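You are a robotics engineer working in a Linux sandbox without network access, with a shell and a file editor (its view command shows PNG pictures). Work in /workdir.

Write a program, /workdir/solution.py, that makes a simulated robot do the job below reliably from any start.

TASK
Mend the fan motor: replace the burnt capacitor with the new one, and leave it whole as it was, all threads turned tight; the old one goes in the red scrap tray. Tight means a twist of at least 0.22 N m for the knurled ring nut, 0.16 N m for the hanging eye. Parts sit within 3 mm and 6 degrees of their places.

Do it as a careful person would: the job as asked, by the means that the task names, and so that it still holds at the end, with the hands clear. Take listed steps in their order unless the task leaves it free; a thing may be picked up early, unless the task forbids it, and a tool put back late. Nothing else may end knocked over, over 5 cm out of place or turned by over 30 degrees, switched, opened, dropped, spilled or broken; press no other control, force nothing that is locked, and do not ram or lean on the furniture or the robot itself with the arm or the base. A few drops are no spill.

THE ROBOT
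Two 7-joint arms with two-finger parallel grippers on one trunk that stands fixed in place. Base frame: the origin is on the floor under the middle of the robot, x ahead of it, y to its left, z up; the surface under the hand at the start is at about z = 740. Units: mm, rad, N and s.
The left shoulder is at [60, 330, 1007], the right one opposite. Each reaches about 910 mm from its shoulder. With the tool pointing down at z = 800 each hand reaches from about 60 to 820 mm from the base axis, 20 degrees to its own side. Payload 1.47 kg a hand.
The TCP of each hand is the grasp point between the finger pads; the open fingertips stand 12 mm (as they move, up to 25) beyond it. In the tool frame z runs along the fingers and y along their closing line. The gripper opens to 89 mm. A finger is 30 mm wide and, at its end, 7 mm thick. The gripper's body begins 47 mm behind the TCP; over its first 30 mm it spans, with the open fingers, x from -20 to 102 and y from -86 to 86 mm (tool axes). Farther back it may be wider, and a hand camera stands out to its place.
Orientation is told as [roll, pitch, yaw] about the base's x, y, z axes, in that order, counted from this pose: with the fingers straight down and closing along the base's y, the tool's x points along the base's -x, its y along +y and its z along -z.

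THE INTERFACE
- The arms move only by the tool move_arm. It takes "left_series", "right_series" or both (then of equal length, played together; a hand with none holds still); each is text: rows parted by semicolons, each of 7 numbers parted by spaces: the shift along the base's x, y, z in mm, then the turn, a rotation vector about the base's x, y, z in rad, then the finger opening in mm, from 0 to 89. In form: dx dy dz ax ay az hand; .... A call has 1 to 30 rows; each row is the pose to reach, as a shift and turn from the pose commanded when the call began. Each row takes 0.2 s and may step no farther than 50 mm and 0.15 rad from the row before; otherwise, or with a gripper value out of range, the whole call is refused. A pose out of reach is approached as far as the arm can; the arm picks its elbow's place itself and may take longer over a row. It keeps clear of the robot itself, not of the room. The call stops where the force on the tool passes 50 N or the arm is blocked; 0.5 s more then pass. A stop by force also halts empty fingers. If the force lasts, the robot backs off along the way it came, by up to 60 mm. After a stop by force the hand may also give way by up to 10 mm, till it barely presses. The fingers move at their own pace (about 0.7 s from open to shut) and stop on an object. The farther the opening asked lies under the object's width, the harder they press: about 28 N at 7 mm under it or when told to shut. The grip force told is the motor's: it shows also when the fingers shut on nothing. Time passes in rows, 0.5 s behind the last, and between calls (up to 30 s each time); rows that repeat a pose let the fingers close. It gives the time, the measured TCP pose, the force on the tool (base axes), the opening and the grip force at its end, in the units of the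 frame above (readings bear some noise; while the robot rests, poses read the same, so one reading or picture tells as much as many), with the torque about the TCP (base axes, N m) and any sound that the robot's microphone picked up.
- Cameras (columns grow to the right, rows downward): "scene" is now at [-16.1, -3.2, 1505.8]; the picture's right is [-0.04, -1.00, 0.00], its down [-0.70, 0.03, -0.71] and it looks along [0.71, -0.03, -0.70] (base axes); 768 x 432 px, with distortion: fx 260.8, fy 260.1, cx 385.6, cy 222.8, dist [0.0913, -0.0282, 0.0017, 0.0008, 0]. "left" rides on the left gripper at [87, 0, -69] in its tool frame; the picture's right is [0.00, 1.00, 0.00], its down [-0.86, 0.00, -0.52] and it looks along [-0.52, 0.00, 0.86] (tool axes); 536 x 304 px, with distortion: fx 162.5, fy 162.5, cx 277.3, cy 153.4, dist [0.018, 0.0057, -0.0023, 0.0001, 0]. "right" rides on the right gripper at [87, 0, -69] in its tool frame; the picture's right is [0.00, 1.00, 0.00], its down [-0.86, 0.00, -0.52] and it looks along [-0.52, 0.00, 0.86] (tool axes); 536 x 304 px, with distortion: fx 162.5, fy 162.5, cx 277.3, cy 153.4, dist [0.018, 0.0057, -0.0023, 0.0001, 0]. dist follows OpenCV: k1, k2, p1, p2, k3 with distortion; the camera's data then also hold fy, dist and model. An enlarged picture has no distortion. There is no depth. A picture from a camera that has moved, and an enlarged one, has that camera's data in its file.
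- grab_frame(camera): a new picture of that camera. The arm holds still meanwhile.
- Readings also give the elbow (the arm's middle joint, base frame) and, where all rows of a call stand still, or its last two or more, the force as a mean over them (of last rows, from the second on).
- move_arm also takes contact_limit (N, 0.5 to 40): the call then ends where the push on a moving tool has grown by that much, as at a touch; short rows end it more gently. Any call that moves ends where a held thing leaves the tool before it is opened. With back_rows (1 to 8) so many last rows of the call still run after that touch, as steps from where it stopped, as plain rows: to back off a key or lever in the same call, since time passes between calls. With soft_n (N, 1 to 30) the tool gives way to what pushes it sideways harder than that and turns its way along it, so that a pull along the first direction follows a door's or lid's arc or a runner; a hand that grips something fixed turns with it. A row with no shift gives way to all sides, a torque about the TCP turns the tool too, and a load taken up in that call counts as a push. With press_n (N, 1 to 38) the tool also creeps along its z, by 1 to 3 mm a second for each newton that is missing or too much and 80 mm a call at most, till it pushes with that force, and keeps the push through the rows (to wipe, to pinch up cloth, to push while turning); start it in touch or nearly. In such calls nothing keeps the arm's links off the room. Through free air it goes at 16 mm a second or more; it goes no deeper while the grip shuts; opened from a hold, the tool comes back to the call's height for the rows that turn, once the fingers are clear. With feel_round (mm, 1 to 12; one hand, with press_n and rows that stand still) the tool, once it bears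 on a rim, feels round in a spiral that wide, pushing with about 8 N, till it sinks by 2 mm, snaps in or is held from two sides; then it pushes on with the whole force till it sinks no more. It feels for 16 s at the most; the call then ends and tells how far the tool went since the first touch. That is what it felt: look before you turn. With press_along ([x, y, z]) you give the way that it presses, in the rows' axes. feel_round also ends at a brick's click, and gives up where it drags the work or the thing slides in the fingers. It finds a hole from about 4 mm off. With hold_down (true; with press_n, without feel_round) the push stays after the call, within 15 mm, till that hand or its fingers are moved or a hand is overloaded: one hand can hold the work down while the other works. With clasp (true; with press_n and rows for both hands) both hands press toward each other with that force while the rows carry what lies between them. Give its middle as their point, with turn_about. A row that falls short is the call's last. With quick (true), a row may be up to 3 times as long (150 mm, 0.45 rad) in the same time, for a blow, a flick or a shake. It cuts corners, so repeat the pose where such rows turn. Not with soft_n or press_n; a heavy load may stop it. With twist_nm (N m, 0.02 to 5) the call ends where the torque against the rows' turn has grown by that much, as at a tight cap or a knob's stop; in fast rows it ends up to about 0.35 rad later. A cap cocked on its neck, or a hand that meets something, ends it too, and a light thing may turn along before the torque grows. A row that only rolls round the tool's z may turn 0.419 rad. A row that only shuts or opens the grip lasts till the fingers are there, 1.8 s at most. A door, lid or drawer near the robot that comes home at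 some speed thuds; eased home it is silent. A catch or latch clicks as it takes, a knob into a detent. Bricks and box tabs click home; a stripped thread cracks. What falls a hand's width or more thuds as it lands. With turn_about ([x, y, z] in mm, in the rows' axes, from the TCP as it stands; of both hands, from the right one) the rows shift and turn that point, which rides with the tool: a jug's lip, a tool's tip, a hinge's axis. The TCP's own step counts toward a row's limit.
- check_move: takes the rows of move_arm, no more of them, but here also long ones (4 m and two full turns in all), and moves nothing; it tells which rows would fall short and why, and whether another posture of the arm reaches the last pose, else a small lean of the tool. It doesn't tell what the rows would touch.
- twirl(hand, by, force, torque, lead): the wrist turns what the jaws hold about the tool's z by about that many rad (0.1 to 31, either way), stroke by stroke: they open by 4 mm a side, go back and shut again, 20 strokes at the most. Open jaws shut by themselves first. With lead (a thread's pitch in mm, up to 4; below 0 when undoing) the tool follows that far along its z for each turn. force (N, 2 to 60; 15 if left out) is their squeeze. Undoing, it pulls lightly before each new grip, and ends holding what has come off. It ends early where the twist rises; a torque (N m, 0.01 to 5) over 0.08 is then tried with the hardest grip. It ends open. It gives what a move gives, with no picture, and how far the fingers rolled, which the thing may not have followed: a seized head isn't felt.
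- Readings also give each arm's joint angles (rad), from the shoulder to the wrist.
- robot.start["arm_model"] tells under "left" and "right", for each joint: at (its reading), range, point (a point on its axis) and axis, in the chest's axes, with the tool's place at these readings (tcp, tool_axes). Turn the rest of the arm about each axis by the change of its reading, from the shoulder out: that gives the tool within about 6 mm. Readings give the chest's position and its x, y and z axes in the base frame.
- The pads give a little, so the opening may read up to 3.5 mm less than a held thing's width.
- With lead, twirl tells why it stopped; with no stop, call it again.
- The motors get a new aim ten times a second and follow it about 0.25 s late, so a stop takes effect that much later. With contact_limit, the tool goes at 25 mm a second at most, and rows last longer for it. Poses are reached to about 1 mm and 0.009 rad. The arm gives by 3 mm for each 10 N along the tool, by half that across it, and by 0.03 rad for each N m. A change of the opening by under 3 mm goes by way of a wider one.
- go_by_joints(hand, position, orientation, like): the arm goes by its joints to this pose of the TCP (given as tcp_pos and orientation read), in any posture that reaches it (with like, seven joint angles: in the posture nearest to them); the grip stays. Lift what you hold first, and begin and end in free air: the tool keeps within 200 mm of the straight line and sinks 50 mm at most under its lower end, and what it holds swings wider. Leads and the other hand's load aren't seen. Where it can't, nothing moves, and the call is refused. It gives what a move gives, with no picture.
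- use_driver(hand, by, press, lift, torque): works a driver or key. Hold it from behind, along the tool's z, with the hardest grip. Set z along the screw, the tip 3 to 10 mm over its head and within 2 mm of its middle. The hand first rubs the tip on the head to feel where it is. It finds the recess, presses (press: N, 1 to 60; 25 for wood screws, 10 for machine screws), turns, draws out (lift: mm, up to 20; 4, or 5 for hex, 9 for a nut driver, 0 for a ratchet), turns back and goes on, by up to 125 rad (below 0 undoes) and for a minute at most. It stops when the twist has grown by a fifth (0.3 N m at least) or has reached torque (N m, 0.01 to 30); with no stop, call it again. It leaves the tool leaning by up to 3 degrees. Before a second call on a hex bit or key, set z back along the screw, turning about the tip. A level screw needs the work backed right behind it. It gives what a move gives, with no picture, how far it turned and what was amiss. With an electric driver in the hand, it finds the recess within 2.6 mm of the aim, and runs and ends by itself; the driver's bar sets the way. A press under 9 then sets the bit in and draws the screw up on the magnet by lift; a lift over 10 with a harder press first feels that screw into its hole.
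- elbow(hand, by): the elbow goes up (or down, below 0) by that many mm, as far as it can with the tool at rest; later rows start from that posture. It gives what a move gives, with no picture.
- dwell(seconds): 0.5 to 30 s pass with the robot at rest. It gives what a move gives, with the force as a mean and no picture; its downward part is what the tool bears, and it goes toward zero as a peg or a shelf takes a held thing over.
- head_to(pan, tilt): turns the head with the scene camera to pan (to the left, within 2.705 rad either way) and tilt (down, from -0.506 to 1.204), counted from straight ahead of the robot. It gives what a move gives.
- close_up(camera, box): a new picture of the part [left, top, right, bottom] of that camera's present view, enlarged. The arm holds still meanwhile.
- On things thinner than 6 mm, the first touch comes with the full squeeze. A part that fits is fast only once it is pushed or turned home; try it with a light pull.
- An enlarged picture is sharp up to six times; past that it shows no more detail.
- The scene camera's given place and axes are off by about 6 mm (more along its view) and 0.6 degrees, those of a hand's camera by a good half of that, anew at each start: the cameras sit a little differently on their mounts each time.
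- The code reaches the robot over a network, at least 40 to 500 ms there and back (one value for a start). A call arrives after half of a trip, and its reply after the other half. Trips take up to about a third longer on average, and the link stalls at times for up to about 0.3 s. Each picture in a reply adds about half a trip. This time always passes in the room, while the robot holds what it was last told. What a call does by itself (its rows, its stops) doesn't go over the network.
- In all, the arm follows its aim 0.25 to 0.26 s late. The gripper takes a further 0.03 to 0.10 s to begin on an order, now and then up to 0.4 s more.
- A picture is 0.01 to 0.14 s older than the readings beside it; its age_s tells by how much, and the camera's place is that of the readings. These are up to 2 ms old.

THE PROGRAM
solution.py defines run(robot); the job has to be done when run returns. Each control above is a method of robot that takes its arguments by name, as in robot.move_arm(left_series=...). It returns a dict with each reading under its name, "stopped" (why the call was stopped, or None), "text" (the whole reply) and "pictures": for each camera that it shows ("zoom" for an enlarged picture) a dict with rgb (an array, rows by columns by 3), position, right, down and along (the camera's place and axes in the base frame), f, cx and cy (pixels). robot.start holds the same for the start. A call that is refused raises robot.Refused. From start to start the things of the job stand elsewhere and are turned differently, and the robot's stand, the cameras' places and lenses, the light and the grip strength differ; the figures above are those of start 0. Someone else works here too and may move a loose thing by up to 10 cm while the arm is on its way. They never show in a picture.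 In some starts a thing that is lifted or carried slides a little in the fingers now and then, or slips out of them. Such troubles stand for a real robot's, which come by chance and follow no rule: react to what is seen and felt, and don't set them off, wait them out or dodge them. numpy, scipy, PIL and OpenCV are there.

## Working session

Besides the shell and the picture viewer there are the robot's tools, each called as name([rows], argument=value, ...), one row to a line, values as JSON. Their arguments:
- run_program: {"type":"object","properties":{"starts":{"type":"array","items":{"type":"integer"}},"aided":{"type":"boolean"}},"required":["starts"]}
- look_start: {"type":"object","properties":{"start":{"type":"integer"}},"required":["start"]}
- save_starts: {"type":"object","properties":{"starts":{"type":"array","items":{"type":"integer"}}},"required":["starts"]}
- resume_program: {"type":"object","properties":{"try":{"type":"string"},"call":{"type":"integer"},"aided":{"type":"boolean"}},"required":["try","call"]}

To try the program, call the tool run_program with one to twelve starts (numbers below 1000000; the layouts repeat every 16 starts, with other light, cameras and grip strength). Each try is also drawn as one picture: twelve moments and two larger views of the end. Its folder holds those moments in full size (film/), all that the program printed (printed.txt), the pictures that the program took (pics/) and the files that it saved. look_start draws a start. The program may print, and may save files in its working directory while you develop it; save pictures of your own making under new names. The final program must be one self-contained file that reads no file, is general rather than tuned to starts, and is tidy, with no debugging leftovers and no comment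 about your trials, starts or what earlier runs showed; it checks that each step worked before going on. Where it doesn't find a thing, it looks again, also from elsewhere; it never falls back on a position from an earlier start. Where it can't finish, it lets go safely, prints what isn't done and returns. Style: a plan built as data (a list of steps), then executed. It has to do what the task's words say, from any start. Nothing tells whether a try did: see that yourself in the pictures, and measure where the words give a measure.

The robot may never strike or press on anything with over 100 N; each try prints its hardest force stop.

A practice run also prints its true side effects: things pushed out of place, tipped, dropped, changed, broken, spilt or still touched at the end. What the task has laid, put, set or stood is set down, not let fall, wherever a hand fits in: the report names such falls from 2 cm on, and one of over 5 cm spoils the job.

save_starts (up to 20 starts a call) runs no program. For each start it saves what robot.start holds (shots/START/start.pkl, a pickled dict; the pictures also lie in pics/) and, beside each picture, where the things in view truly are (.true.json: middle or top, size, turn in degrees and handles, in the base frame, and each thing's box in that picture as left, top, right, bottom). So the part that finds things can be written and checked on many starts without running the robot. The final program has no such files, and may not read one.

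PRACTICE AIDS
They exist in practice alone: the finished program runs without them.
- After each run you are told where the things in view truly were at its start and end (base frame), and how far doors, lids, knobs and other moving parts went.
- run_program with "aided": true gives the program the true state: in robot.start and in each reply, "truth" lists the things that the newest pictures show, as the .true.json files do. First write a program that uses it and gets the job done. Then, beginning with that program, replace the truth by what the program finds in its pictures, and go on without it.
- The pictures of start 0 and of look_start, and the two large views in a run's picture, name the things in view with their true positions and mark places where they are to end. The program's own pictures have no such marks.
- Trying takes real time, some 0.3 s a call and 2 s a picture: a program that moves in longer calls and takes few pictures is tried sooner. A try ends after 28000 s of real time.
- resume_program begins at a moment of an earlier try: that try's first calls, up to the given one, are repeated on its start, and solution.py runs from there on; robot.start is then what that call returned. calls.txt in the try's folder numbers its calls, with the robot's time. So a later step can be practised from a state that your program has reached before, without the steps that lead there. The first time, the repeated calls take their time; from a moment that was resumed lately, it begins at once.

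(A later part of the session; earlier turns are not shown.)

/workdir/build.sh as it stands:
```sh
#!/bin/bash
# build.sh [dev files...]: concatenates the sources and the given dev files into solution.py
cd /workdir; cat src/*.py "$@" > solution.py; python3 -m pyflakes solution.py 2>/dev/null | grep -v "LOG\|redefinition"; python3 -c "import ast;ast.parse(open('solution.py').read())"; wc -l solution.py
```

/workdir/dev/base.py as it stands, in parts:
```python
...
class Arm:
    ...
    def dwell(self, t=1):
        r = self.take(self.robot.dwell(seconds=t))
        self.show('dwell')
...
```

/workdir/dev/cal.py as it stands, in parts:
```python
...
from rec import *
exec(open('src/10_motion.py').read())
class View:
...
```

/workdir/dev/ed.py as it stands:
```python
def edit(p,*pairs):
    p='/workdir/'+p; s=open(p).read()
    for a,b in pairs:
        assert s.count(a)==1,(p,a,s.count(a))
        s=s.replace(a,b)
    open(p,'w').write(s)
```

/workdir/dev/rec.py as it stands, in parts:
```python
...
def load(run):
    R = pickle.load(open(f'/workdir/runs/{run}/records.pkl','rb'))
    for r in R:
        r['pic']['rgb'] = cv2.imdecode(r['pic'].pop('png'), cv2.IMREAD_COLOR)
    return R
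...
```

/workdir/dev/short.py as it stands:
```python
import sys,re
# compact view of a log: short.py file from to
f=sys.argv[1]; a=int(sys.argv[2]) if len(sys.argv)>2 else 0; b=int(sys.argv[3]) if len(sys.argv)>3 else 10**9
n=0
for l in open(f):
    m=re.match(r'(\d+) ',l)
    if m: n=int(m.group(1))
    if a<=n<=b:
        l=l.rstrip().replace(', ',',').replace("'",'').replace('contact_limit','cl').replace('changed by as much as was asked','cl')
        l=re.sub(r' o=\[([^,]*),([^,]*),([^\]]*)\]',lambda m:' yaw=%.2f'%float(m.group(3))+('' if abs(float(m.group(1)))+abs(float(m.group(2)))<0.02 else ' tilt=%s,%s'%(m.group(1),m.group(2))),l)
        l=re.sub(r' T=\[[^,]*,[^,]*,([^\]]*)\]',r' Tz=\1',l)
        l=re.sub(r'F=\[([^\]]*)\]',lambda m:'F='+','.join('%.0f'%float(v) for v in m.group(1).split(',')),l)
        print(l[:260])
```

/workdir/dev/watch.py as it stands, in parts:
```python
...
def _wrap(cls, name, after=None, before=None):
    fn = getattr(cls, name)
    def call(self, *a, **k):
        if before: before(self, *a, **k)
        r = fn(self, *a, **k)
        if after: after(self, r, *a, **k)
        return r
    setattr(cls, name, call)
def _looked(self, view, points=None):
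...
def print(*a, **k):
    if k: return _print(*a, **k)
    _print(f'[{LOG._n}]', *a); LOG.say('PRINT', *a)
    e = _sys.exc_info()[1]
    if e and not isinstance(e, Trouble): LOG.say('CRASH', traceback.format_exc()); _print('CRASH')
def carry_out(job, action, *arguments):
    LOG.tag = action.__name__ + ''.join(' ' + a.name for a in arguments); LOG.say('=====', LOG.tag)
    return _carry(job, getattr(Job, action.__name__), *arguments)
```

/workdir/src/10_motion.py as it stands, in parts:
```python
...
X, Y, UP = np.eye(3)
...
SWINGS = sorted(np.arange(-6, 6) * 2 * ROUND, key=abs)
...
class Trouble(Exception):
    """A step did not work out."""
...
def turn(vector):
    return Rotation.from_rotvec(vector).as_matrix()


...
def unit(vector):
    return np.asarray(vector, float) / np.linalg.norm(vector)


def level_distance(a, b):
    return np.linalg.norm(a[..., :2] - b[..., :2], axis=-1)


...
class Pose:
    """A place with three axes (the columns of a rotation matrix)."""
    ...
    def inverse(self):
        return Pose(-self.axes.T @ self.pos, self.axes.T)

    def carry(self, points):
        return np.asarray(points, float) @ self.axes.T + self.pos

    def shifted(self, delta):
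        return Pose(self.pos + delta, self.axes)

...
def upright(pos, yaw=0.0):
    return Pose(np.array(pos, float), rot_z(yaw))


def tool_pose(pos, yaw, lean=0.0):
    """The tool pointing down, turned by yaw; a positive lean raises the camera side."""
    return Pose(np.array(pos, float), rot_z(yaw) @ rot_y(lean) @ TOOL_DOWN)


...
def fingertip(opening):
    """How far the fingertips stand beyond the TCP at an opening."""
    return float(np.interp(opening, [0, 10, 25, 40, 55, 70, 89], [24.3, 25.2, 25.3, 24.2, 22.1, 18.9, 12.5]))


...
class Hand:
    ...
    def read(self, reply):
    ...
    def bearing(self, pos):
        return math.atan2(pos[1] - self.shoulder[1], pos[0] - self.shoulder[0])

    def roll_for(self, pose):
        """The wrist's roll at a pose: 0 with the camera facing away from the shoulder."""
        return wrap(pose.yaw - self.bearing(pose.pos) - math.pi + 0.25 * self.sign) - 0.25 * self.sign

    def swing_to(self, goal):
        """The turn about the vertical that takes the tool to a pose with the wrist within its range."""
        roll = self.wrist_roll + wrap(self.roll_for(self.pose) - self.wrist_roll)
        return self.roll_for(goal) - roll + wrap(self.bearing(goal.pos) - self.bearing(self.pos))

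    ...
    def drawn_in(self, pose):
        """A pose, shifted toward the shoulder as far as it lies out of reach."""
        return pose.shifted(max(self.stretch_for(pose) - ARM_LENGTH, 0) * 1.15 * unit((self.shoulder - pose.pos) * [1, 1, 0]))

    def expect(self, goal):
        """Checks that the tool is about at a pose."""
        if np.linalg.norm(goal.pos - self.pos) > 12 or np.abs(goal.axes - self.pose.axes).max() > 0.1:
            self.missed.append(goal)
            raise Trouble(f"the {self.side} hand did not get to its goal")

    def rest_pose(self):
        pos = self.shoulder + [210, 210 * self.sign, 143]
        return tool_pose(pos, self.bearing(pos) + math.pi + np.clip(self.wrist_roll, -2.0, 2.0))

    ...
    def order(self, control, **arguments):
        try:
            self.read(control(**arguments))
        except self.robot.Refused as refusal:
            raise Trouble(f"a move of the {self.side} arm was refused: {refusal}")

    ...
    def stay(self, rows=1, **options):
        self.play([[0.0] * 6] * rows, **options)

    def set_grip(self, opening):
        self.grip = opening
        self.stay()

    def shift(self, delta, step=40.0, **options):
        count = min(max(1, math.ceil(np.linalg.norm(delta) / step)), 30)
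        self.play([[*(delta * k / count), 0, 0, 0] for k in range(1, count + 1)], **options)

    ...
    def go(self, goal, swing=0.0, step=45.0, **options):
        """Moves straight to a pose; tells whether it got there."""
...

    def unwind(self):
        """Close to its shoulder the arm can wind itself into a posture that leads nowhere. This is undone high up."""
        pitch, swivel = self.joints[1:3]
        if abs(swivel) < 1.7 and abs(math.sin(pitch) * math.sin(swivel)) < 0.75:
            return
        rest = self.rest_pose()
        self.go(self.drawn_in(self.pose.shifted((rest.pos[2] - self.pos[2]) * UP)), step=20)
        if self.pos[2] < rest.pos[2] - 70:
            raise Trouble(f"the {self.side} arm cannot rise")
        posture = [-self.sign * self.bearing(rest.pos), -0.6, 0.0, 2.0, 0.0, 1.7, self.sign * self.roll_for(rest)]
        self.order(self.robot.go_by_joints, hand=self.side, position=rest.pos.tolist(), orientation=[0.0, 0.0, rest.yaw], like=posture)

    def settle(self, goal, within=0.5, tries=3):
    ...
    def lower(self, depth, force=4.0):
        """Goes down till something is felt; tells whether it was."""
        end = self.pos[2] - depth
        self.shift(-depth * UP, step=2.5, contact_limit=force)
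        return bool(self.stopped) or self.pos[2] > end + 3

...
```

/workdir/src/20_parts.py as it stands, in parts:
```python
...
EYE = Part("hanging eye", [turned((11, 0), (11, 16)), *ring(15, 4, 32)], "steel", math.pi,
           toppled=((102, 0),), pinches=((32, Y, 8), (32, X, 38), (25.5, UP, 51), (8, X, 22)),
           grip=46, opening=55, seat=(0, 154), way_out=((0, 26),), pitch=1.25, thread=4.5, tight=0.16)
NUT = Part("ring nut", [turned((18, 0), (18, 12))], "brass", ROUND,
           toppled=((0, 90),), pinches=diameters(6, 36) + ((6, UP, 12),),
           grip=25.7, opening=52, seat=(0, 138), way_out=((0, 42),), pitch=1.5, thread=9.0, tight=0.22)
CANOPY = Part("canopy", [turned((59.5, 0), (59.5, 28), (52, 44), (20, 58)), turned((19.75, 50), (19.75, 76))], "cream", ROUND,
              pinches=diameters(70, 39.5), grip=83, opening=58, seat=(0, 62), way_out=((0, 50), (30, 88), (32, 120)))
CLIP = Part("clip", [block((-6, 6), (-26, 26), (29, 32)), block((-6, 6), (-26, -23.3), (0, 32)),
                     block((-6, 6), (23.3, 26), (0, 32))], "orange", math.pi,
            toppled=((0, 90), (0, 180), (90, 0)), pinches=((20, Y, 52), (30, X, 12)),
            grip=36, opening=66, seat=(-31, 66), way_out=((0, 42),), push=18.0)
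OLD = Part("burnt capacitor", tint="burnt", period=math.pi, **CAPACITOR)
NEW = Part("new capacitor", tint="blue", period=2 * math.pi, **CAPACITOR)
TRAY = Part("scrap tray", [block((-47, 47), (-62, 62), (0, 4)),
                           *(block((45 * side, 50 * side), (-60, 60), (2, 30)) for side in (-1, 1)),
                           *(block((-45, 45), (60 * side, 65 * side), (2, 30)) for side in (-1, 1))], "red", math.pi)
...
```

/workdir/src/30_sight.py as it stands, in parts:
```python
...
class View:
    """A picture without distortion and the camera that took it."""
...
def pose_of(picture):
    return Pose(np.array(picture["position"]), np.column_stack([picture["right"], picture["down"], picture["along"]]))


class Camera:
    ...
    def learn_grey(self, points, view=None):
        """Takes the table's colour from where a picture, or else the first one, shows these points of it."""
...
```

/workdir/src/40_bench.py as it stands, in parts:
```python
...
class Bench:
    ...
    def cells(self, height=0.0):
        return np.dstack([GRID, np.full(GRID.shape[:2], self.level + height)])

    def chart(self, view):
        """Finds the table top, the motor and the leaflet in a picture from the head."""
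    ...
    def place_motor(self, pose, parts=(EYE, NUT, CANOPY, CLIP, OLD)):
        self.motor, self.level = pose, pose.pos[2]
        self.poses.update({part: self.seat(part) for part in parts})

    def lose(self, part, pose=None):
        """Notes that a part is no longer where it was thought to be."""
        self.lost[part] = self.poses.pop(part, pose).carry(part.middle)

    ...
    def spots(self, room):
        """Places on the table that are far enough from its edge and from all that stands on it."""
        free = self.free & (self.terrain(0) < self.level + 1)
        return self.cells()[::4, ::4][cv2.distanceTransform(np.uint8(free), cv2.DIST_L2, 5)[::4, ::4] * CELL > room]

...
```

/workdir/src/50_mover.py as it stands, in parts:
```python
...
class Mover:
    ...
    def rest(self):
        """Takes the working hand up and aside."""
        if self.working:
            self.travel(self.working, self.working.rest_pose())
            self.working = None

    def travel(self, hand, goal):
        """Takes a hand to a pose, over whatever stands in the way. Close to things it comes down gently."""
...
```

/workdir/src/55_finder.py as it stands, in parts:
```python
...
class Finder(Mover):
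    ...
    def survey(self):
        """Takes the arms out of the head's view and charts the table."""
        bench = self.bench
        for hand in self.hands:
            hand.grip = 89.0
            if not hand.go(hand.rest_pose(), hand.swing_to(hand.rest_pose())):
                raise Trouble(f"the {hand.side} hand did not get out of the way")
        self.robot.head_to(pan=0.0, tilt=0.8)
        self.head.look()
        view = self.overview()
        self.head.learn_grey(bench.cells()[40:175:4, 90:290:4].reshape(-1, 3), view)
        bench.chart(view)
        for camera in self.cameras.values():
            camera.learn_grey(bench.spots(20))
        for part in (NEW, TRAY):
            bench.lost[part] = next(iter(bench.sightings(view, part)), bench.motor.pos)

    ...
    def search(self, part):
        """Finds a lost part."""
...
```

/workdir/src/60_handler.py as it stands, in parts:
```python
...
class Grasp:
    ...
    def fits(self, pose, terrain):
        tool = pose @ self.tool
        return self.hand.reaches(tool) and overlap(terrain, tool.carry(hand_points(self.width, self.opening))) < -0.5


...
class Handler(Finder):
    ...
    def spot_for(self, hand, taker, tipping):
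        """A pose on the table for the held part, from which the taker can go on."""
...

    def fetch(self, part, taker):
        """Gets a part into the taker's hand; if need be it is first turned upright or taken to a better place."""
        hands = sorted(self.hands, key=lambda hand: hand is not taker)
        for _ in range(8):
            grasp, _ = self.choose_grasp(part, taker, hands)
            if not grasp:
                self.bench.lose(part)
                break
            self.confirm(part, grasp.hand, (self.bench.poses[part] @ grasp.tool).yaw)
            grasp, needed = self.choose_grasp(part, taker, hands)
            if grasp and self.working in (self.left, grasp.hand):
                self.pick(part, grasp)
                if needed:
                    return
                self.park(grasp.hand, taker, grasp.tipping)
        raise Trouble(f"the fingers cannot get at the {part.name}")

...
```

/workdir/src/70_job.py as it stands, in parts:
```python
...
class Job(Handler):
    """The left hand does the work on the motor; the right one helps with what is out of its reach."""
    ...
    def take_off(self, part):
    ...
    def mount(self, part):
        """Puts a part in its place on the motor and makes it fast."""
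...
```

```bash
cd /workdir && cp -r src dev/src_v3 && python3 - <<'E'
exec(open('/workdir/dev/ed.py').read())
edit('src/10_motion.py',
('''    def unwind(self):
        """Close to its shoulder the arm can wind itself into a posture that leads nowhere. This is undone high up."""
        pitch, swivel = self.joints[1:3]
        if abs(swivel) < 1.7 and abs(math.sin(pitch) * math.sin(swivel)) < 0.75:
            return
        rest = self.rest_pose()
        self.go(self.drawn_in(self.pose.shifted((rest.pos[2] - self.pos[2]) * UP)), step=20)
        if self.pos[2] < rest.pos[2] - 70:
            raise Trouble(f"the {self.side} arm cannot rise")
        posture = [-self.sign * self.bearing(rest.pos), -0.6, 0.0, 2.0, 0.0, 1.7, self.sign * self.roll_for(rest)]
        self.order(self.robot.go_by_joints, hand=self.side, position=rest.pos.tolist(), orientation=[0.0, 0.0, rest.yaw], like=posture)
''','''    def retire(self):
        """From high up, goes by the joints to the resting place and into the arm's plain posture."""
        rest = self.rest_pose()
        posture = [-self.sign * self.bearing(rest.pos), -0.6, 0.0, 2.0, 0.0, 1.7, self.sign * self.roll_for(rest)]
        self.order(self.robot.go_by_joints, hand=self.side, position=rest.pos.tolist(), orientation=[0.0, 0.0, rest.yaw], like=posture)
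        self.expect(rest)

    def unwind(self):
        """The arm can wind itself into a posture that leads nowhere, with the elbow or the wrist turned over."""
        _, pitch, swivel, _, twist, bend, _ = self.joints
        if abs(swivel) > 1.7 or abs(math.sin(pitch) * math.sin(swivel)) > 0.75 or bend < 0 and abs(twist) > 1.3:
            rest = self.rest_pose().pos
            self.go(self.drawn_in(self.pose.shifted((rest[2] - self.pos[2]) * UP)), step=20)
            if self.pos[2] < rest[2] - 70:
                self.go(Pose(rest, self.pose.axes), step=20, contact_limit=10)
            if self.pos[2] < rest[2] - 170:
                raise Trouble(f"the {self.side} arm cannot rise")
            self.retire()
'''))
edit('src/50_mover.py',
('''            self.travel(self.working, self.working.rest_pose())
''','''            self.travel(self.working, self.working.rest_pose())
            self.working.retire()
'''))
edit('src/55_finder.py',
('''            hand.grip = 89.0
            if not hand.go(hand.rest_pose(), hand.swing_to(hand.rest_pose())):
                raise Trouble(f"the {hand.side} hand did not get out of the way")
''','''            hand.retire()
'''))
edit('src/60_handler.py',
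('''    def fetch(self, part, taker):''','''    def drag(self, part):
        """Draws a part that the fingers cannot get round to a free place, with the fingertips pressed on it."""
        bench, pose = self.bench, self.bench.poses[part]
        top = np.array([*pose.carry(part.middle)[:2], pose.carry(part.points)[:, 2].max()])
        bench.lose(part)
        way = (min(bench.spots(part.radius + 30), key=lambda spot: level_distance(spot, top)) - top) * [1, 1, 0]
        terrain = bench.terrain(4)
        for ahead, lean, hand, swing in itertools.product((0, 8), (0.0, 0.3, -0.3), self.hands, SWINGS):
            tool = tool_pose(top + ahead * unit(way), hand.pose.yaw + swing, lean) @ upright(-fingertip(0) * UP)
            if all(Grasp(hand, tool, 0, 0).fits(upright(shift), terrain) for shift in (-5 * UP, way)):
                hand.grip = 0.0
                self.travel(hand, tool.shifted(20 * UP))
                hand.lower(40)
                hand.shift(way, step=5, press_n=4, press_along=[0, 0, -1], soft_n=10)
                bench.lost[part] += (hand.pos - tool.pos) * [1, 1, 0]
                hand.shift(40 * UP, step=15)
                return self.search(part)
        raise Trouble(f"the fingers cannot get at the {part.name}")

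    def fetch(self, part, taker):'''),
('''            if not grasp:
                self.bench.lose(part)
                break
''','''            if not grasp:
                self.drag(part)
                continue
'''))
E
cat > dev/resume.py <<'E'

# dev only: rebuilds the job's state at a resumed moment of a logged try
import re as _re2, pickle as _pk
def _resumed_job(robot, run, poses):
    pictures = {}
    for c in ('scene', 'left', 'right'):
        pictures.update(robot.grab_frame(camera=c)['pictures'])
    robot.start = dict(robot.dwell(seconds=0.5), pictures=pictures)
    job = Job(robot)
    recs = _pk.load(open(f'/workdir/runs/{run}/records.pkl', 'rb'))
    def pic(r): return dict(r['pic'], rgb=cv2.imdecode(r['pic']['png'], cv2.IMREAD_COLOR))
    r = recs[1]; job.head.grey = recs[-1]['extra']['grey']
    view = View(pic(r), pose_of(r['pic']), job.head.grey)
    job.head.learn_grey(job.bench.cells()[40:175:4, 90:290:4].reshape(-1, 3), view)
    job.bench.chart(view)
    for hand in job.hands:
        mine = [r for r in recs if r['camera'] == hand.side]
        if not mine: continue
        r, cam = mine[-1], job.cameras[hand]
        cam.grey = r['extra']['grey']; reading = pose_of(r['pic'])
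        reading = Pose(np.array(r['state'][hand.side + '_tcp_pos']) + reading.axes @ (cam.mount.pos @ cam.mount.axes), reading.axes)
        cam.error = reading.inverse() @ Pose(*r['extra']['view'])
    m = _re2.search(r'MOTOR (\[[^\]]*\])', open(f'/workdir/runs/{run}/log.txt').read())
    job.bench.poses.clear(); job.bench.place_motor(upright(eval(m.group(1))), poses)
    job.working = min(job.hands, key=lambda hand: hand.pos[2])
    return job
def _steps(job, steps):
    for action, *arguments in steps:
        if not carry_out(job, action, *arguments): print('FAILED'); return
E
cat > dev/r_a.py <<'E'
def run(robot):
    job = _resumed_job(robot, '034_start5', (NUT, CANOPY))
    job.bench.lost[EYE] = np.array([482, 274, 750.])
    _steps(job, [(Job.search, EYE), (Job.drag, EYE), (Job.mount, EYE), (Job.rest,)])
E
./build.sh dev/watch.py dev/resume.py dev/r_a.py dev/log.py; grep -n "^6[23][0-9]\b" runs/034_start5/calls.txt | cut -c1-100 | head -20; head -3 runs/034_start5/calls.txt | cut -c1-150
```

```text
1774 solution.py
620:620 1157.5 s move_arm
621:621 1159.7 s move_arm
622:622 1160.5 s move_arm
623:623 1162.9 s move_arm
624:624 1164.1 s move_arm
625:625 1165.5 s move_arm
626:626 1169.3 s move_arm
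627:627 1169.4 s close_up
628:628 1172.4 s move_arm
629:629 1172.5 s close_up
630:630 1179.2 s move_arm
631:631 1179.2 s close_up
632:632 1182.6 s move_arm
633:633 1182.7 s close_up
634:634 1188.6 s move_arm
635:635 1190.2 s move_arm
636:636 1190.2 s close_up
637:637 1192.1 s move_arm
638:638 1194.2 s move_arm
639:639 1194.3 s close_up
1 3.4 s move_arm
2 6.8 s move_arm
3 7.9 s head_to
```

resume_program(try="034_start5", call=633, aided=true)

```text
start 5: the program ran to its end; ended at 1412 s after 140 calls; force stops 1, the hardest at 78 N; side effects: none; picture: runs/035_start5/film.png
truly, at the start (base frame, mm): canopy middle [600.0, 200.0, 840.0], turned -90.0 degrees; new capacitor middle [480.0, 43.0, 754.0], turned 42.0 degrees; knurled ring nut middle [600.0, 200.0, 884.0], turned -90.0 degrees; hanging eye middle [600.0, 200.0, 920.0], turned -90.0 degrees; fan scrap tray top [630.0, -160.0, 744.0], turned -90.0 degrees
truly, at the end (base frame, mm): canopy middle [738.0, 318.0, 780.0], turned -91.0 degrees; new capacitor middle [571.0, 216.0, 852.0], turned -90.0 degrees; retaining clip middle [569.0, 200.0, 822.0], turned -90.0 degrees; knurled ring nut middle [421.0, 137.0, 746.0], turned 62.0 degrees; hanging eye middle [600.0, 200.0, 920.0], turned -178.0 degrees; burnt capacitor middle [569.0, 200.0, 820.0], turned -90.0 degrees; fan scrap tray top [630.0, -162.0, 744.0], turned -90.0 degrees
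```

```bash
cd /workdir && python3 dev/short.py runs/035_start5/log.txt 0 60 | cut -c1-220 | grep -v "^[0-9]* close_up" | head -70; grep -c . runs/035_start5/calls.txt; grep "passed its" runs/035_start5/log.txt | cut -c1-200
```

```text
1 grab_frame  {camera: scene}
2 grab_frame  {camera: left}
3 grab_frame  {camera: right}
4 t=1170.2 l dwell[1: ]{seconds: 0.5} p=[466.8,277.1,842.0] yaw=0.00 F=-0,-0,-0 Tz=0.01 op=89.1 j=[-0.25,0.0,0.38,2.44,-0.0,0.7,-3.0] j7=-3.00
   # ===== search hanging eye
5 t=1171.2 l [1: 0 0 3.2 0 0 0 89] p=[466.8,277.2,845.0] yaw=0.00 F=1,1,-0 Tz=0.0 op=89.1 j=[-0.25,-0.01,0.38,2.44,-0.0,0.71,-3.01] j7=-3.01
6 t=1174.2 l [12: 16.3 -36.8 51.5 -0.0056 0.0023 1.6 89] p=[483.4,240.1,896.9] yaw=1.61 F=0,-1,0 Tz=0.02 op=89.1 j=[-0.21,-0.04,0.42,2.29,0.02,0.88,-1.34] j7=-1.34
8 t=1176.1 l [6: -1.91 16.1 -4.17 0.0021 -0.0002 -0.762 89] p=[480.7,256.6,892.1] yaw=0.84 F=-0,-1,0 Tz=-0.01 op=89.1 j=[-0.2,-0.04,0.37,2.32,0.03,0.86,-2.15] j7=-2.15
9 t=1177.8 l [6: -1.31 17.4 -47 0.0045 -0.0025 -0.834 89] p=[479.8,274.2,844.8] yaw=0.00 F=1,-0,-0 Tz=0.02 op=89.1 j=[-0.2,0.04,0.33,2.39,-0.02,0.72,-3.0] j7=-3.00
   # FIT hanging eye 2 views [474.1,265.2,754.4] tilt 102 levels [740.0,753.0] score 1.57 o 0.85 f 0.76 GOOD ERR [0.5,0.3,0.1] yaw -1 true tilt 102 at [449.0,261.0,749.0] cpu 5.0
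11 t=1185.0 l [7: -17.1 -17.8 14.9 -0.0026 0.0021 0.92 89] p=[462.8,256.2,860.3] yaw=0.92 F=0,-0,-0 Tz=0.01 op=89.1 j=[-0.17,-0.04,0.35,2.42,0.01,0.75,-2.04] j7=-2.04
12 t=1186.6 l [5: -12.8 -13 -6.22 -0.0081 0.0047 0.677 89] p=[449.2,242.3,854.2] yaw=1.60 F=-1,1,-0 Tz=0.03 op=89.1 j=[-0.16,-0.06,0.38,2.46,0.04,0.74,-1.36] j7=-1.36
14 t=1189.7 l [12: -17.9 19 -0.116 0.0033 -0.0078 -1.6 89] p=[431.9,261.7,854.0] yaw=-0.00 F=0,0,-0 Tz=0.0 op=89.1 j=[-0.17,-0.13,0.35,2.54,0.07,0.73,-3.02] j7=-3.02
   # FIT hanging eye 2 views [474.0,265.0,754.4] tilt 102 levels [740.0] score 1.58 o 0.80 f 0.76 GOOD ERR [0.4,0.1,0.1] yaw -1 true tilt 102 at [449.0,261.0,749.0] cpu 3.2
   # ===== drag hanging eye
16 t=1194.4 l [1: 17.5 -0.589 2.82 0.004 0.001 -0 0] p=[450.0,261.3,856.7] yaw=0.00 F=-0,-0,0 Tz=0.0 op=0.0 j=[-0.18,-0.08,0.35,2.47,0.03,0.74,-2.99] j7=-2.99
17 t=1197.0 l [10: -0.621 -0.189 -47.2 -0.003 0 -0.002 0]{cl: 8} p=[448.8,261.2,809.5] yaw=0.00 F=-0,0,0 Tz=0.0 op=0.0 j=[-0.17,0.04,0.35,2.51,-0.03,0.59,-2.94] j7=-2.94
18 t=1199.9 l [16: -0 -0 -40 0 0 0 0]{cl: 4.0} p=[449.7,260.6,787.0] yaw=0.00 F=-0,-0,1 Tz=0.0 op=0.0 j=[-0.17,0.11,0.34,2.52,-0.08,0.52,-2.9] j7=-2.90 STOP row 12 cl; the
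19 t=1201.6 l [6: -29.4 2.89 -0 0 0 0 0]{press_n: 4,press_along: [0,0,-1],soft_n: 10} p=[419.6,264.1,779.2] yaw=0.00 F=0,-1,-0 Tz=-0.01 op=0.0 j=[-0.17,0.05,0.35,2.63,-0.05,0.47,-2.92] j7=-2.92
20 t=1202.8 l [3: 0 0 40 0 0 0 0] p=[419.1,264.4,818.8] yaw=0.00 F=-0,0,0 Tz=0.01 op=0.0 j=[-0.16,-0.08,0.35,2.61,0.04,0.61,-2.99] j7=-2.99
21 t=1203.7 l [1: 0 0 38 0 0 0 89] p=[419.8,264.4,857.3] yaw=0.00 F=0,-0,0 Tz=0.0 op=88.9 j=[-0.15,-0.18,0.33,2.57,0.09,0.74,-3.03] j7=-3.03
22 t=1206.6 l [12: 0.334 -18.4 13.5 0.0032 0 1.6 89] p=[419.8,245.8,870.2] yaw=1.60 F=1,0,0 Tz=0.01 op=88.9 j=[-0.26,-0.21,0.49,2.54,0.14,0.79,-1.42] j7=-1.42
24 t=1209.7 l [12: -18.3 18.3 0.6 -0.0032 -0 -1.6 89] p=[401.4,264.4,871.4] yaw=-0.00 F=-0,0,-0 Tz=0.0 op=88.9 j=[-0.06,-0.28,0.26,2.62,0.1,0.79,-3.03] j7=-3.03
   # FIT hanging eye 2 views [474.2,265.2,754.4] tilt 102 levels [740.0] score 1.43 o 0.81 f 0.76 GOOD ERR [0.6,0.3,1.1] yaw -1 true tilt 102 at [449.0,261.0,748.0] cpu 3.6
26 t=1216.5 l [12: 48.7 -21.2 -17.3 -0.0016 0.0016 1.6 89] p=[450.5,242.6,854.5] yaw=1.60 F=0,-0,0 Tz=0.01 op=88.9 j=[-0.19,-0.06,0.41,2.46,0.04,0.74,-1.35] j7=-1.35
28 t=1219.6 l [12: -19.1 18.7 -0.416 -0.0023 -0.0024 -1.6 89] p=[431.2,261.0,853.9] yaw=-0.00 F=1,-0,-0 Tz=0.03 op=88.9 j=[-0.2,-0.13,0.38,2.54,0.08,0.73,-3.02] j7=-3.02
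   # FIT hanging eye 2 views [474.2,265.1,754.4] tilt 102 levels [740.0] score 1.61 o 0.82 f 0.75 GOOD ERR [0.5,0.2,1.1] yaw -1 true tilt 102 at [449.0,261.0,748.0] cpu 4.3
   # ===== mount hanging eye
30 t=1227.5 l [13: 21.7 -17.6 0.184 0.0022 0.0026 1.76 89] p=[453.0,243.6,853.6] yaw=1.76 F=-0,-0,-0 Tz=-0.02 op=88.9 j=[-0.26,-0.05,0.47,2.45,0.03,0.74,-1.19] j7=-1.19
32 t=1230.6 l [12: -6.06 17.2 -25.2 -0 -0 -1.6 89] p=[447.2,261.3,828.5] yaw=0.15 F=0,-1,-1 Tz=0.01 op=88.9 j=[-0.21,-0.01,0.39,2.5,0.01,0.66,-2.82] j7=-2.82
   # FIT hanging eye 2 views [474.1,265.2,754.4] tilt 102 levels [740.0] score 1.52 o 0.79 f 0.74 GOOD ERR [0.4,0.3,1.1] yaw -1 true tilt 102 at [449.0,261.0,748.0] cpu 3.4
   # PICK hanging eye left tool [0.0,17.9,28.2] lean 0.00 width 38 tipping 0.00
34 t=1235.5 l [1: -4.05 -1.01 -22.3 0.0006 -0.004 0.0024 60] p=[442.7,260.6,806.5] yaw=0.16 F=0,-0,0 Tz=-0.01 op=59.8 j=[-0.21,0.03,0.39,2.54,-0.02,0.57,-2.79] j7=-2.79
35 t=1237.9 l [9: 0.45 -0.306 -40.4 0.0014 0.0043 -0.0006 60]{cl: 8} p=[443.7,260.1,765.8] yaw=0.15 F=-1,0,0 Tz=-0.02 op=59.8 j=[-0.2,0.16,0.36,2.54,-0.13,0.44,-2.71] j7=-2.71
36 t=1238.6 l [1: -0.44 0.155 0.232 0.0011 0.0034 0.0011 60] p=[442.8,260.1,765.6] yaw=0.15 F=-0,0,1 Tz=-0.03 op=59.8 j=[-0.2,0.17,0.36,2.54,-0.13,0.46,-2.71] j7=-2.71
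37 t=1240.1 l [1: 0 0 0 0 0 0 0] p=[442.8,260.2,765.6] yaw=0.15 F=1,0,1 Tz=-0.04 op=37.8 j=[-0.2,0.17,0.36,2.54,-0.13,0.46,-2.71] j7=-2.71
38 t=1241.3 l [3: 0 0 22 0 0 0 0] p=[443.4,259.8,788.1] yaw=0.16 F=-0,-0,-1 Tz=-0.05 op=37.8 j=[-0.21,0.09,0.38,2.53,-0.07,0.52,-2.76] j7=-2.76
   # SET hanging eye [412.9,287.3,754.4] yaw 2.78
39 t=1243.5 l [8: -41.8 -2.04 2.54 -0 0 1.05 0] p=[401.0,257.9,790.6] yaw=1.20 F=0,0,-1 Tz=-0.01 op=37.8 j=[-0.16,-0.04,0.37,2.68,0.04,0.5,-1.76] j7=-1.76
40 t=1246.4 l [15: -0 -0 -37 0 0 0 0]{cl: 4.0} p=[401.6,258.1,765.5] yaw=1.20 F=-1,-0,1 Tz=0.02 op=37.8 j=[-0.16,0.06,0.36,2.68,-0.04,0.41,-1.7] j7=-1.70 STOP row 12 cl; the
41 t=1247.5 l [1: 0 0 0 0 0 0 50] p=[401.6,258.1,765.5] yaw=1.20 F=-1,1,1 Tz=0.01 op=49.9 j=[-0.16,0.06,0.36,2.68,-0.04,0.41,-1.7] j7=-1.71
42 t=1248.6 l [3: 0 0 45 0 0 0 50] p=[401.0,258.1,811.4] yaw=1.20 F=0,1,-0 Tz=0.04 op=49.9 j=[-0.15,-0.11,0.36,2.67,0.08,0.58,-1.79] j7=-1.79
43 t=1251.6 l [12: 5.45 5.36 17 0.005 -0.0001 1.6 89] p=[406.5,263.3,827.5] yaw=2.81 F=0,0,-1 Tz=0.04 op=88.9 j=[-0.26,-0.16,0.46,2.65,0.12,0.63,-0.24] j7=-0.24
45 t=1254.7 l [12: -3.46 -1.39 0.93 0.0069 -0.0017 -1.6 89] p=[403.6,261.7,828.2] yaw=1.21 F=0,0,1 Tz=0.0 op=88.9 j=[-0.07,-0.16,0.28,2.66,0.06,0.63,-1.78] j7=-1.78
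   # FIT hanging eye 2 views [412.8,287.5,754.4] tilt 102 levels [740.0] score 1.52 o 0.82 f 0.74 GOOD ERR [-0.1,1.1,1.1] yaw -1 true tilt 102 at [404.0,263.0,748.0] cpu 4.2
   # PICK hanging eye left tool [-0.0,22.6,30.5] lean 0.60 width 38 tipping 1.70
47 t=1260.7 l [5: -3.11 -6.53 -17.2 0.556 -0.206 0.0036 60] p=[400.6,255.5,812.3] yaw=1.21 tilt=0.0,-0.595 F=0,0,0 Tz=0.01 op=60.2 j=[-0.1,-0.0,0.61,2.6,-0.84,0.84,-0.76] j7=-0.76
48 t=1263.0 l [9: -0.113 -0.326 -42.1 0.0047 -0.0018 -0.0052 60]{cl: 8} p=[400.5,254.5,769.0] yaw=1.20 tilt=0.004,-0.6 F=0,-0,0 Tz=-0.01 op=60.2 j=[-0.17,0.19,0.66,2.57,-1.05,0.85,-0.56] j7=-0.56
49 t=1263.8 l [1: -0.01 0.539 0.946 -0.0009 -0.0025 0.0012 60] p=[400.3,256.0,770.2] yaw=1.20 tilt=0.004,-0.6 F=0,0,-1 Tz=-0.01 op=60.2 j=[-0.18,0.18,0.66,2.57,-1.04,0.85,-0.57] j7=-0.57
50 t=1264.5 l [1: 0.15 -0.661 -0.0142 -0.0009 -0.0025 0.0012 60] p=[400.2,254.8,770.0] yaw=1.21 tilt=-0.007,-0.604 F=0,-1,0 Tz=0.04 op=60.2 j=[-0.17,0.18,0.66,2.57,-1.05,0.85,-0.56] j7=-0.56
51 t=1266.3 l [1: 0 0 0 0 0 0 0] p=[400.2,254.9,770.0] yaw=1.21 tilt=-0.005,-0.604 F=-0,0,-1 Tz=-0.01 op=37.8 j=[-0.17,0.18,0.66,2.57,-1.05,0.85,-0.56] j7=-0.56
52 t=1267.6 l [3: 0 0 22 0 0 0 0] p=[400.4,255.0,791.9] yaw=1.21 tilt=-0.005,-0.604 F=0,-0,-1 Tz=-0.01 op=37.8 j=[-0.18,0.08,0.68,2.59,-0.95,0.84,-0.65] j7=-0.65
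   # SET hanging eye [404.0,248.0,740.3] yaw -0.37
53 t=1270.8 l [13: 11.6 14 4.3 -1.66 0.636 -0.0032 0] p=[412.2,269.1,797.1] yaw=1.21 tilt=0.002,1.177 F=0,-0,0 Tz=0.01 op=37.3 j=[-0.59,0.57,0.27,2.14,0.69,1.4,-2.71] j7=-2.71
54 t=1274.0 l [16: -0 -0 -37.9 0 0 0 0]{cl: 4.0} p=[412.1,269.3,771.0] yaw=1.21 tilt=0.003,1.173 F=1,-1,0 Tz=0.01 op=37.3 j=[-0.58,0.64,0.26,2.12,0.68,1.36,-2.73] j7=-2.73 STOP row 13 cl; the
55 t=1275.0 l [1: 0 0 0 0 0 0 50] p=[412.0,269.2,770.9] yaw=1.20 tilt=-0.005,1.181 F=0,0,-0 Tz=0.01 op=49.7 j=[-0.58,0.64,0.27,2.11,0.69,1.36,-2.74] j7=-2.74
56 t=1276.1 l [3: 0 0 45 0 0 0 50] p=[412.1,269.1,815.4] yaw=1.20 tilt=-0.004,1.178 F=0,-1,-0 Tz=0.02 op=49.7 j=[-0.6,0.52,0.28,2.15,0.7,1.44,-2.69] j7=-2.69
57 t=1277.4 l [1: 0 0 18.5 0 0 0 89] p=[412.2,269.1,834.1] yaw=1.20 tilt=-0.003,1.178 F=-0,-0,0 Tz=0.04 op=88.7 j=[-0.61,0.47,0.29,2.15,0.7,1.47,-2.67] j7=-2.67
58 t=1279.9 l [9: -2.06 -5.06 18.5 0.549 0.586 0.463 89] p=[409.6,264.1,853.2] yaw=2.27 tilt=0.718,0.51 F=-0,0,0 Tz=-0.03 op=88.7 j=[-0.45,0.17,0.23,2.32,0.68,1.28,-1.69] j7=-1.69
59 t=1284.5 l [20: -4.01 -11.6 -7.02 0.775 0.714 1.8 89] p=[406.3,252.1,845.8] yaw=-2.21 tilt=0.035,-0.112 F=0,-0,0 Tz=0.01 op=88.7 j=[-0.31,-0.19,0.48,2.6,0.3,0.75,0.88] j7=0.88
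60 t=1285.6 l [3: -1.32 -1.39 -0.677 0.116 -0.0217 0.297 89] p=[404.3,250.8,845.1] yaw=-1.91 F=-0,1,0 Tz=0.01 op=88.7 j=[-0.34,-0.22,0.58,2.62,0.18,0.71,1.32] j7=1.32
773
```

View /workdir/runs/035_start5/film.png

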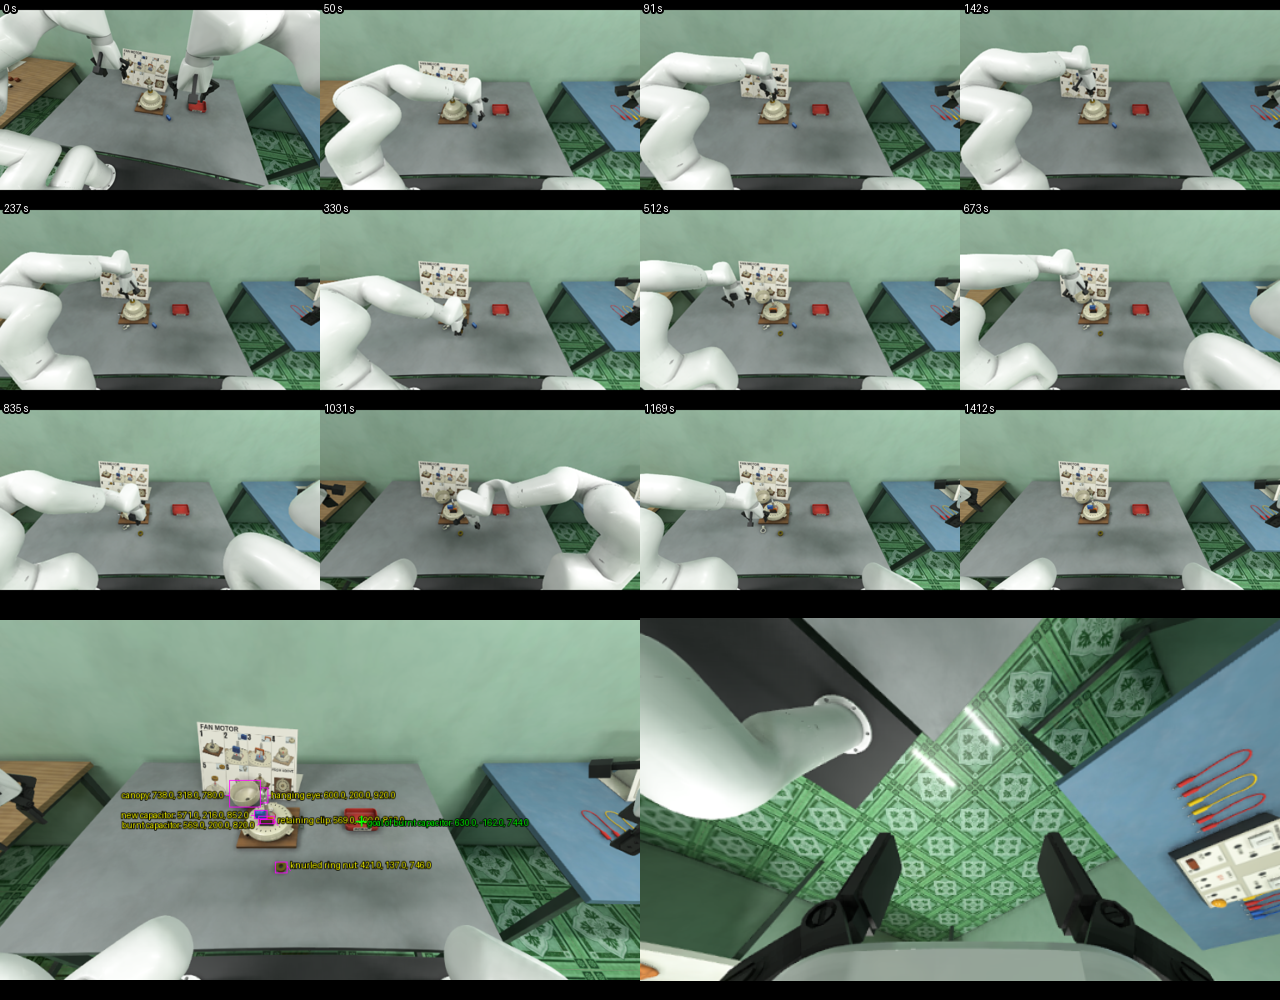

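```bash
cd /workdir && python3 - <<'E'
exec(open('/workdir/dev/ed.py').read())
edit('src/60_handler.py',
('''                hand.lower(40)
                hand.shift(way, step=5, press_n=4, press_along=[0, 0, -1], soft_n=10)
''','''                hand.lower(40)
                hand.stay(6, press_n=6, press_along=[0, 0, -1])
                hand.shift(way, step=4, press_n=6, press_along=[0, 0, -1], soft_n=12)
'''))
E
cat > dev/r_a.py <<'E'
def _topple(job, part):
    hand = job.left
    job.take_off(part)
    pose = job.spot_for(hand, hand, 0.0)
    tool = pose @ hand.hold.inverse()
    tool = Pose(tool.pos + 12 * UP, turn(0.9 * tool.axes[:, 1]) @ tool.axes)
    job.travel(hand, tool)
    hand.load = None; hand.set_grip(80); hand.shift(60 * UP)
    job.bench.lose(part, hand.pose.shifted(-60 * UP) @ hand.hold)
    job.search(part)
Job.topple = _topple; _topple.__name__ = 'topple'
def run(robot):
    job = Job(robot)
    _steps(job, [(Job.survey,), (Job.measure_motor,), (Job.note_eye,), (Job.search, NEW), (Job.search, TRAY), (Job.drag, NEW), (Job.topple, EYE), (Job.drag, EYE), (Job.drag, EYE),
                 (Job.put_aside, NUT), (Job.drag, NUT), (Job.put_aside, CANOPY), (Job.drag, CANOPY), (Job.see_socket,), (Job.topple, CLIP), (Job.drag, CLIP), (Job.topple, OLD), (Job.drag, OLD), (Job.rest,)])
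E
./build.sh dev/watch.py dev/resume.py dev/r_a.py dev/log.py
```

```text
1786 solution.py
```

run_program(starts=[1,5], aided=true)

```text
start 1: the program ran to its end; ended at 7 s after 5 calls; force stops 0; side effects: none; picture: runs/036_start1/film.png
truly, at the start (base frame, mm): canopy middle [600.0, 150.0, 840.0], turned -90.0 degrees; new capacitor middle [496.0, -126.0, 754.0], turned -133.0 degrees; knurled ring nut middle [600.0, 150.0, 884.0], turned -90.0 degrees; hanging eye middle [600.0, 150.0, 920.0], turned -90.0 degrees; fan scrap tray top [642.0, -92.0, 744.0], turned 92.0 degrees
truly, at the end (base frame, mm): canopy middle [600.0, 150.0, 840.0], turned -90.0 degrees; new capacitor middle [496.0, -126.0, 754.0], turned -133.0 degrees; knurled ring nut middle [600.0, 150.0, 884.0], turned -90.0 degrees; hanging eye middle [600.0, 150.0, 920.0], turned -90.0 degrees; fan scrap tray top [642.0, -92.0, 744.0], turned 92.0 degrees
[5] ents): print('FAILED'); return
           ~~~~~~~~~^^^^^^^^^^^^^^^^^^^^^^^^^
  File "solution.py", line 1688, in carry_out
    return _carry(job, getattr(Job, action.__name__), *arguments)
                       ~~~~~~~^^^^^^^^^^^^^^^^^^^^^^
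AttributeError: type object 'Job' has no attribute 'call'

CRASH

start 5: the program ran to its end; ended at 7 s after 5 calls; force stops 0; side effects: none; picture: runs/036_start5/film.png
truly, at the start (base frame, mm): canopy middle [600.0, 200.0, 840.0], turned -90.0 degrees; new capacitor middle [480.0, 43.0, 754.0], turned 42.0 degrees; knurled ring nut middle [600.0, 200.0, 884.0], turned -90.0 degrees; hanging eye middle [600.0, 200.0, 920.0], turned -90.0 degrees; fan scrap tray top [630.0, -160.0, 744.0], turned -90.0 degrees
truly, at the end (base frame, mm): canopy middle [600.0, 200.0, 840.0], turned -90.0 degrees; new capacitor middle [480.0, 43.0, 754.0], turned 42.0 degrees; knurled ring nut middle [600.0, 200.0, 884.0], turned -90.0 degrees; hanging eye middle [600.0, 200.0, 920.0], turned -90.0 degrees; fan scrap tray top [630.0, -160.0, 744.0], turned -90.0 degrees
[5] ents): print('FAILED'); return
           ~~~~~~~~~^^^^^^^^^^^^^^^^^^^^^^^^^
  File "solution.py", line 1688, in carry_out
    return _carry(job, getattr(Job, action.__name__), *arguments)
                       ~~~~~~~^^^^^^^^^^^^^^^^^^^^^^
AttributeError: type object 'Job' has no attribute 'call'

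CRASH
```

```bash
cd /workdir && sed -i 's/^    setattr(cls, name, call)/    call.__name__ = name; setattr(cls, name, call)/' dev/watch.py && ./build.sh dev/watch.py dev/resume.py dev/r_a.py dev/log.py
```

```text
1786 solution.py
```

run_program(starts=[1,5], aided=true)

```text
start 1: the program ran to its end; ended at 661 s after 298 calls; force stops 0; side effects: none; picture: runs/037_start1/film.png
truly, at the start (base frame, mm): canopy middle [600.0, 150.0, 840.0], turned -90.0 degrees; new capacitor middle [496.0, -126.0, 754.0], turned -133.0 degrees; knurled ring nut middle [600.0, 150.0, 884.0], turned -90.0 degrees; hanging eye middle [600.0, 150.0, 920.0], turned -90.0 degrees; fan scrap tray top [642.0, -92.0, 744.0], turned 92.0 degrees
truly, at the end (base frame, mm): canopy middle [600.0, 150.0, 840.0], turned -90.0 degrees; new capacitor middle [437.0, -185.0, 754.0], turned -132.0 degrees; knurled ring nut middle [600.0, 150.0, 884.0], turned -90.0 degrees; hanging eye middle [406.0, 157.0, 757.0], turned -104.0 degrees; fan scrap tray top [642.0, -92.0, 744.0], turned 92.0 degrees; leaflet middle [874.0, 278.0, 873.0], turned -82.0 degrees; red scrap tray middle [642.0, -92.0, 755.0], turned 92.0 degrees
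 3.71544650e+01],
       [ 1.38581930e+01, -4.00000000e+00,  3.77402515e+01],
       [ 1.52724066e+01, -3.69551813e+00,  3.83260379e+01],
       [ 1.64713189e+01, -2.82842712e+00,  3.88226437e+01],
       [ 1.72724066e+01, -1.53073373e+00,  3.91544650e+01]]), array([[ 1.75537111e+01,  0.00000000e+00,  3.92709852e+01],
       [ 1.72724066e+01,  1.53073373e+00,  3.91544650e+01],
       [ 1.64713189e+01,  2.82842712e+00,  3.88226437e+01],
       [ 1.52724066e+01,  3.69551813e+00,  3.83260379e+01],
       [ 1.38581930e+01,  4.00000000e+00,  3.77402515e+01],
       [ 1.24439794e+01,  3.69551813e+00,  3.71544650e+01],
       [ 1.12450671e+01,  2.82842712e+00,  3.66578593e+01],
       [ 1.04439794e+01,  1.53073373e+00,  3.63260379e+01],
       [ 1.01626749e+01,  4.89858720e-16,  3.62095178e+01],
       [ 1.04439794e+01, -1.53073373e+00,  3.63260379e+01],
       [ 1.12450671e+01, -2.82842712e+00,  3.66578593e+01],
       [ 1.24439794e+01, -3.69551813e+00,  3.71544650e+01],
       [ 1.38581930e+01, -4.00000000e+00,  3.77402515e+01],
       [ 1.52724066e+01, -3.69551813e+00,  3.83260379e+01],
       [ 1.64713189e+01, -2.82842712e+00,  3.88226437e+01],
       [ 1.72724066e+01, -1.53073373e+00,  3.91544650e+01],
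       [ 1.90000000e+01,  0.00000000e+00,  3.20000000e+01],
       [ 1.86955181e+01,  1.53073373e+00,  3.20000000e+01],
       [ 1.78284271e+01,  2.82842712e+00,  3.20000000e+01],
       [ 1.65307337e+01,  3.69551813e+00,  3.20000000e+01],
       [ 1.50000000e+01,  4.00000000e+00,  3.20000000e+01],
       [ 1.34692663e+01,  3.69551813e+00,  3.20000000e+01],
       [ 1.21715729e+01,  2.82842712e+00,  3.20000000e+01],
       [ 1.13044819e+01,  1.53073373e+00,  3.20000000e+01],
       [ 1.10000000e+01,  4.89858720e-16,  3.20000000e+01],
       [ 1.13044819e+01, -1.53073373e+00,  3.20000000e+01],
       [ 1.21715729e+01, -2.82842712e+00,  3.20000000e+01],
       [ 1.34692663e+01, -3.69551813e+00,  3.20000000e+01],
       [ 1.50000000e+01, -4.00000000e+00,  3.20000000e+01],
       [ 1.65307337e+01, -3.69551813e+00,  3.20000000e+01],
       [ 1.78284271e+01, -2.82842712e+00,  3.20000000e+01],
       [ 1.86955181e+01, -1.53073373e+00,  3.20000000e+01]])], tint='steel', period=3.141592653589793, toppled=((102, 0),), pinches=((32, array([0., 1., 0.]), 8), (32, array([1., 0., 0.]), 38), (25.5, array([0., 0., 1.]), 51), (8, array([1., 0., 0.]), 22)), grip=46, opening=55, seat=(0, 154), way_out=((0, 26),), push=5.0, pitch=1.25, thread=4.5, tight=0.16).
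CRASH
[298] FAILED

start 5: the program ran to its end; ended at 544 s after 297 calls; force stops 0; side effects: none; picture: runs/037_start5/film.png
truly, at the start (base frame, mm): canopy middle [600.0, 200.0, 840.0], turned -90.0 degrees; new capacitor middle [480.0, 43.0, 754.0], turned 42.0 degrees; knurled ring nut middle [600.0, 200.0, 884.0], turned -90.0 degrees; hanging eye middle [600.0, 200.0, 920.0], turned -90.0 degrees; fan scrap tray top [630.0, -160.0, 744.0], turned -90.0 degrees
truly, at the end (base frame, mm):
```

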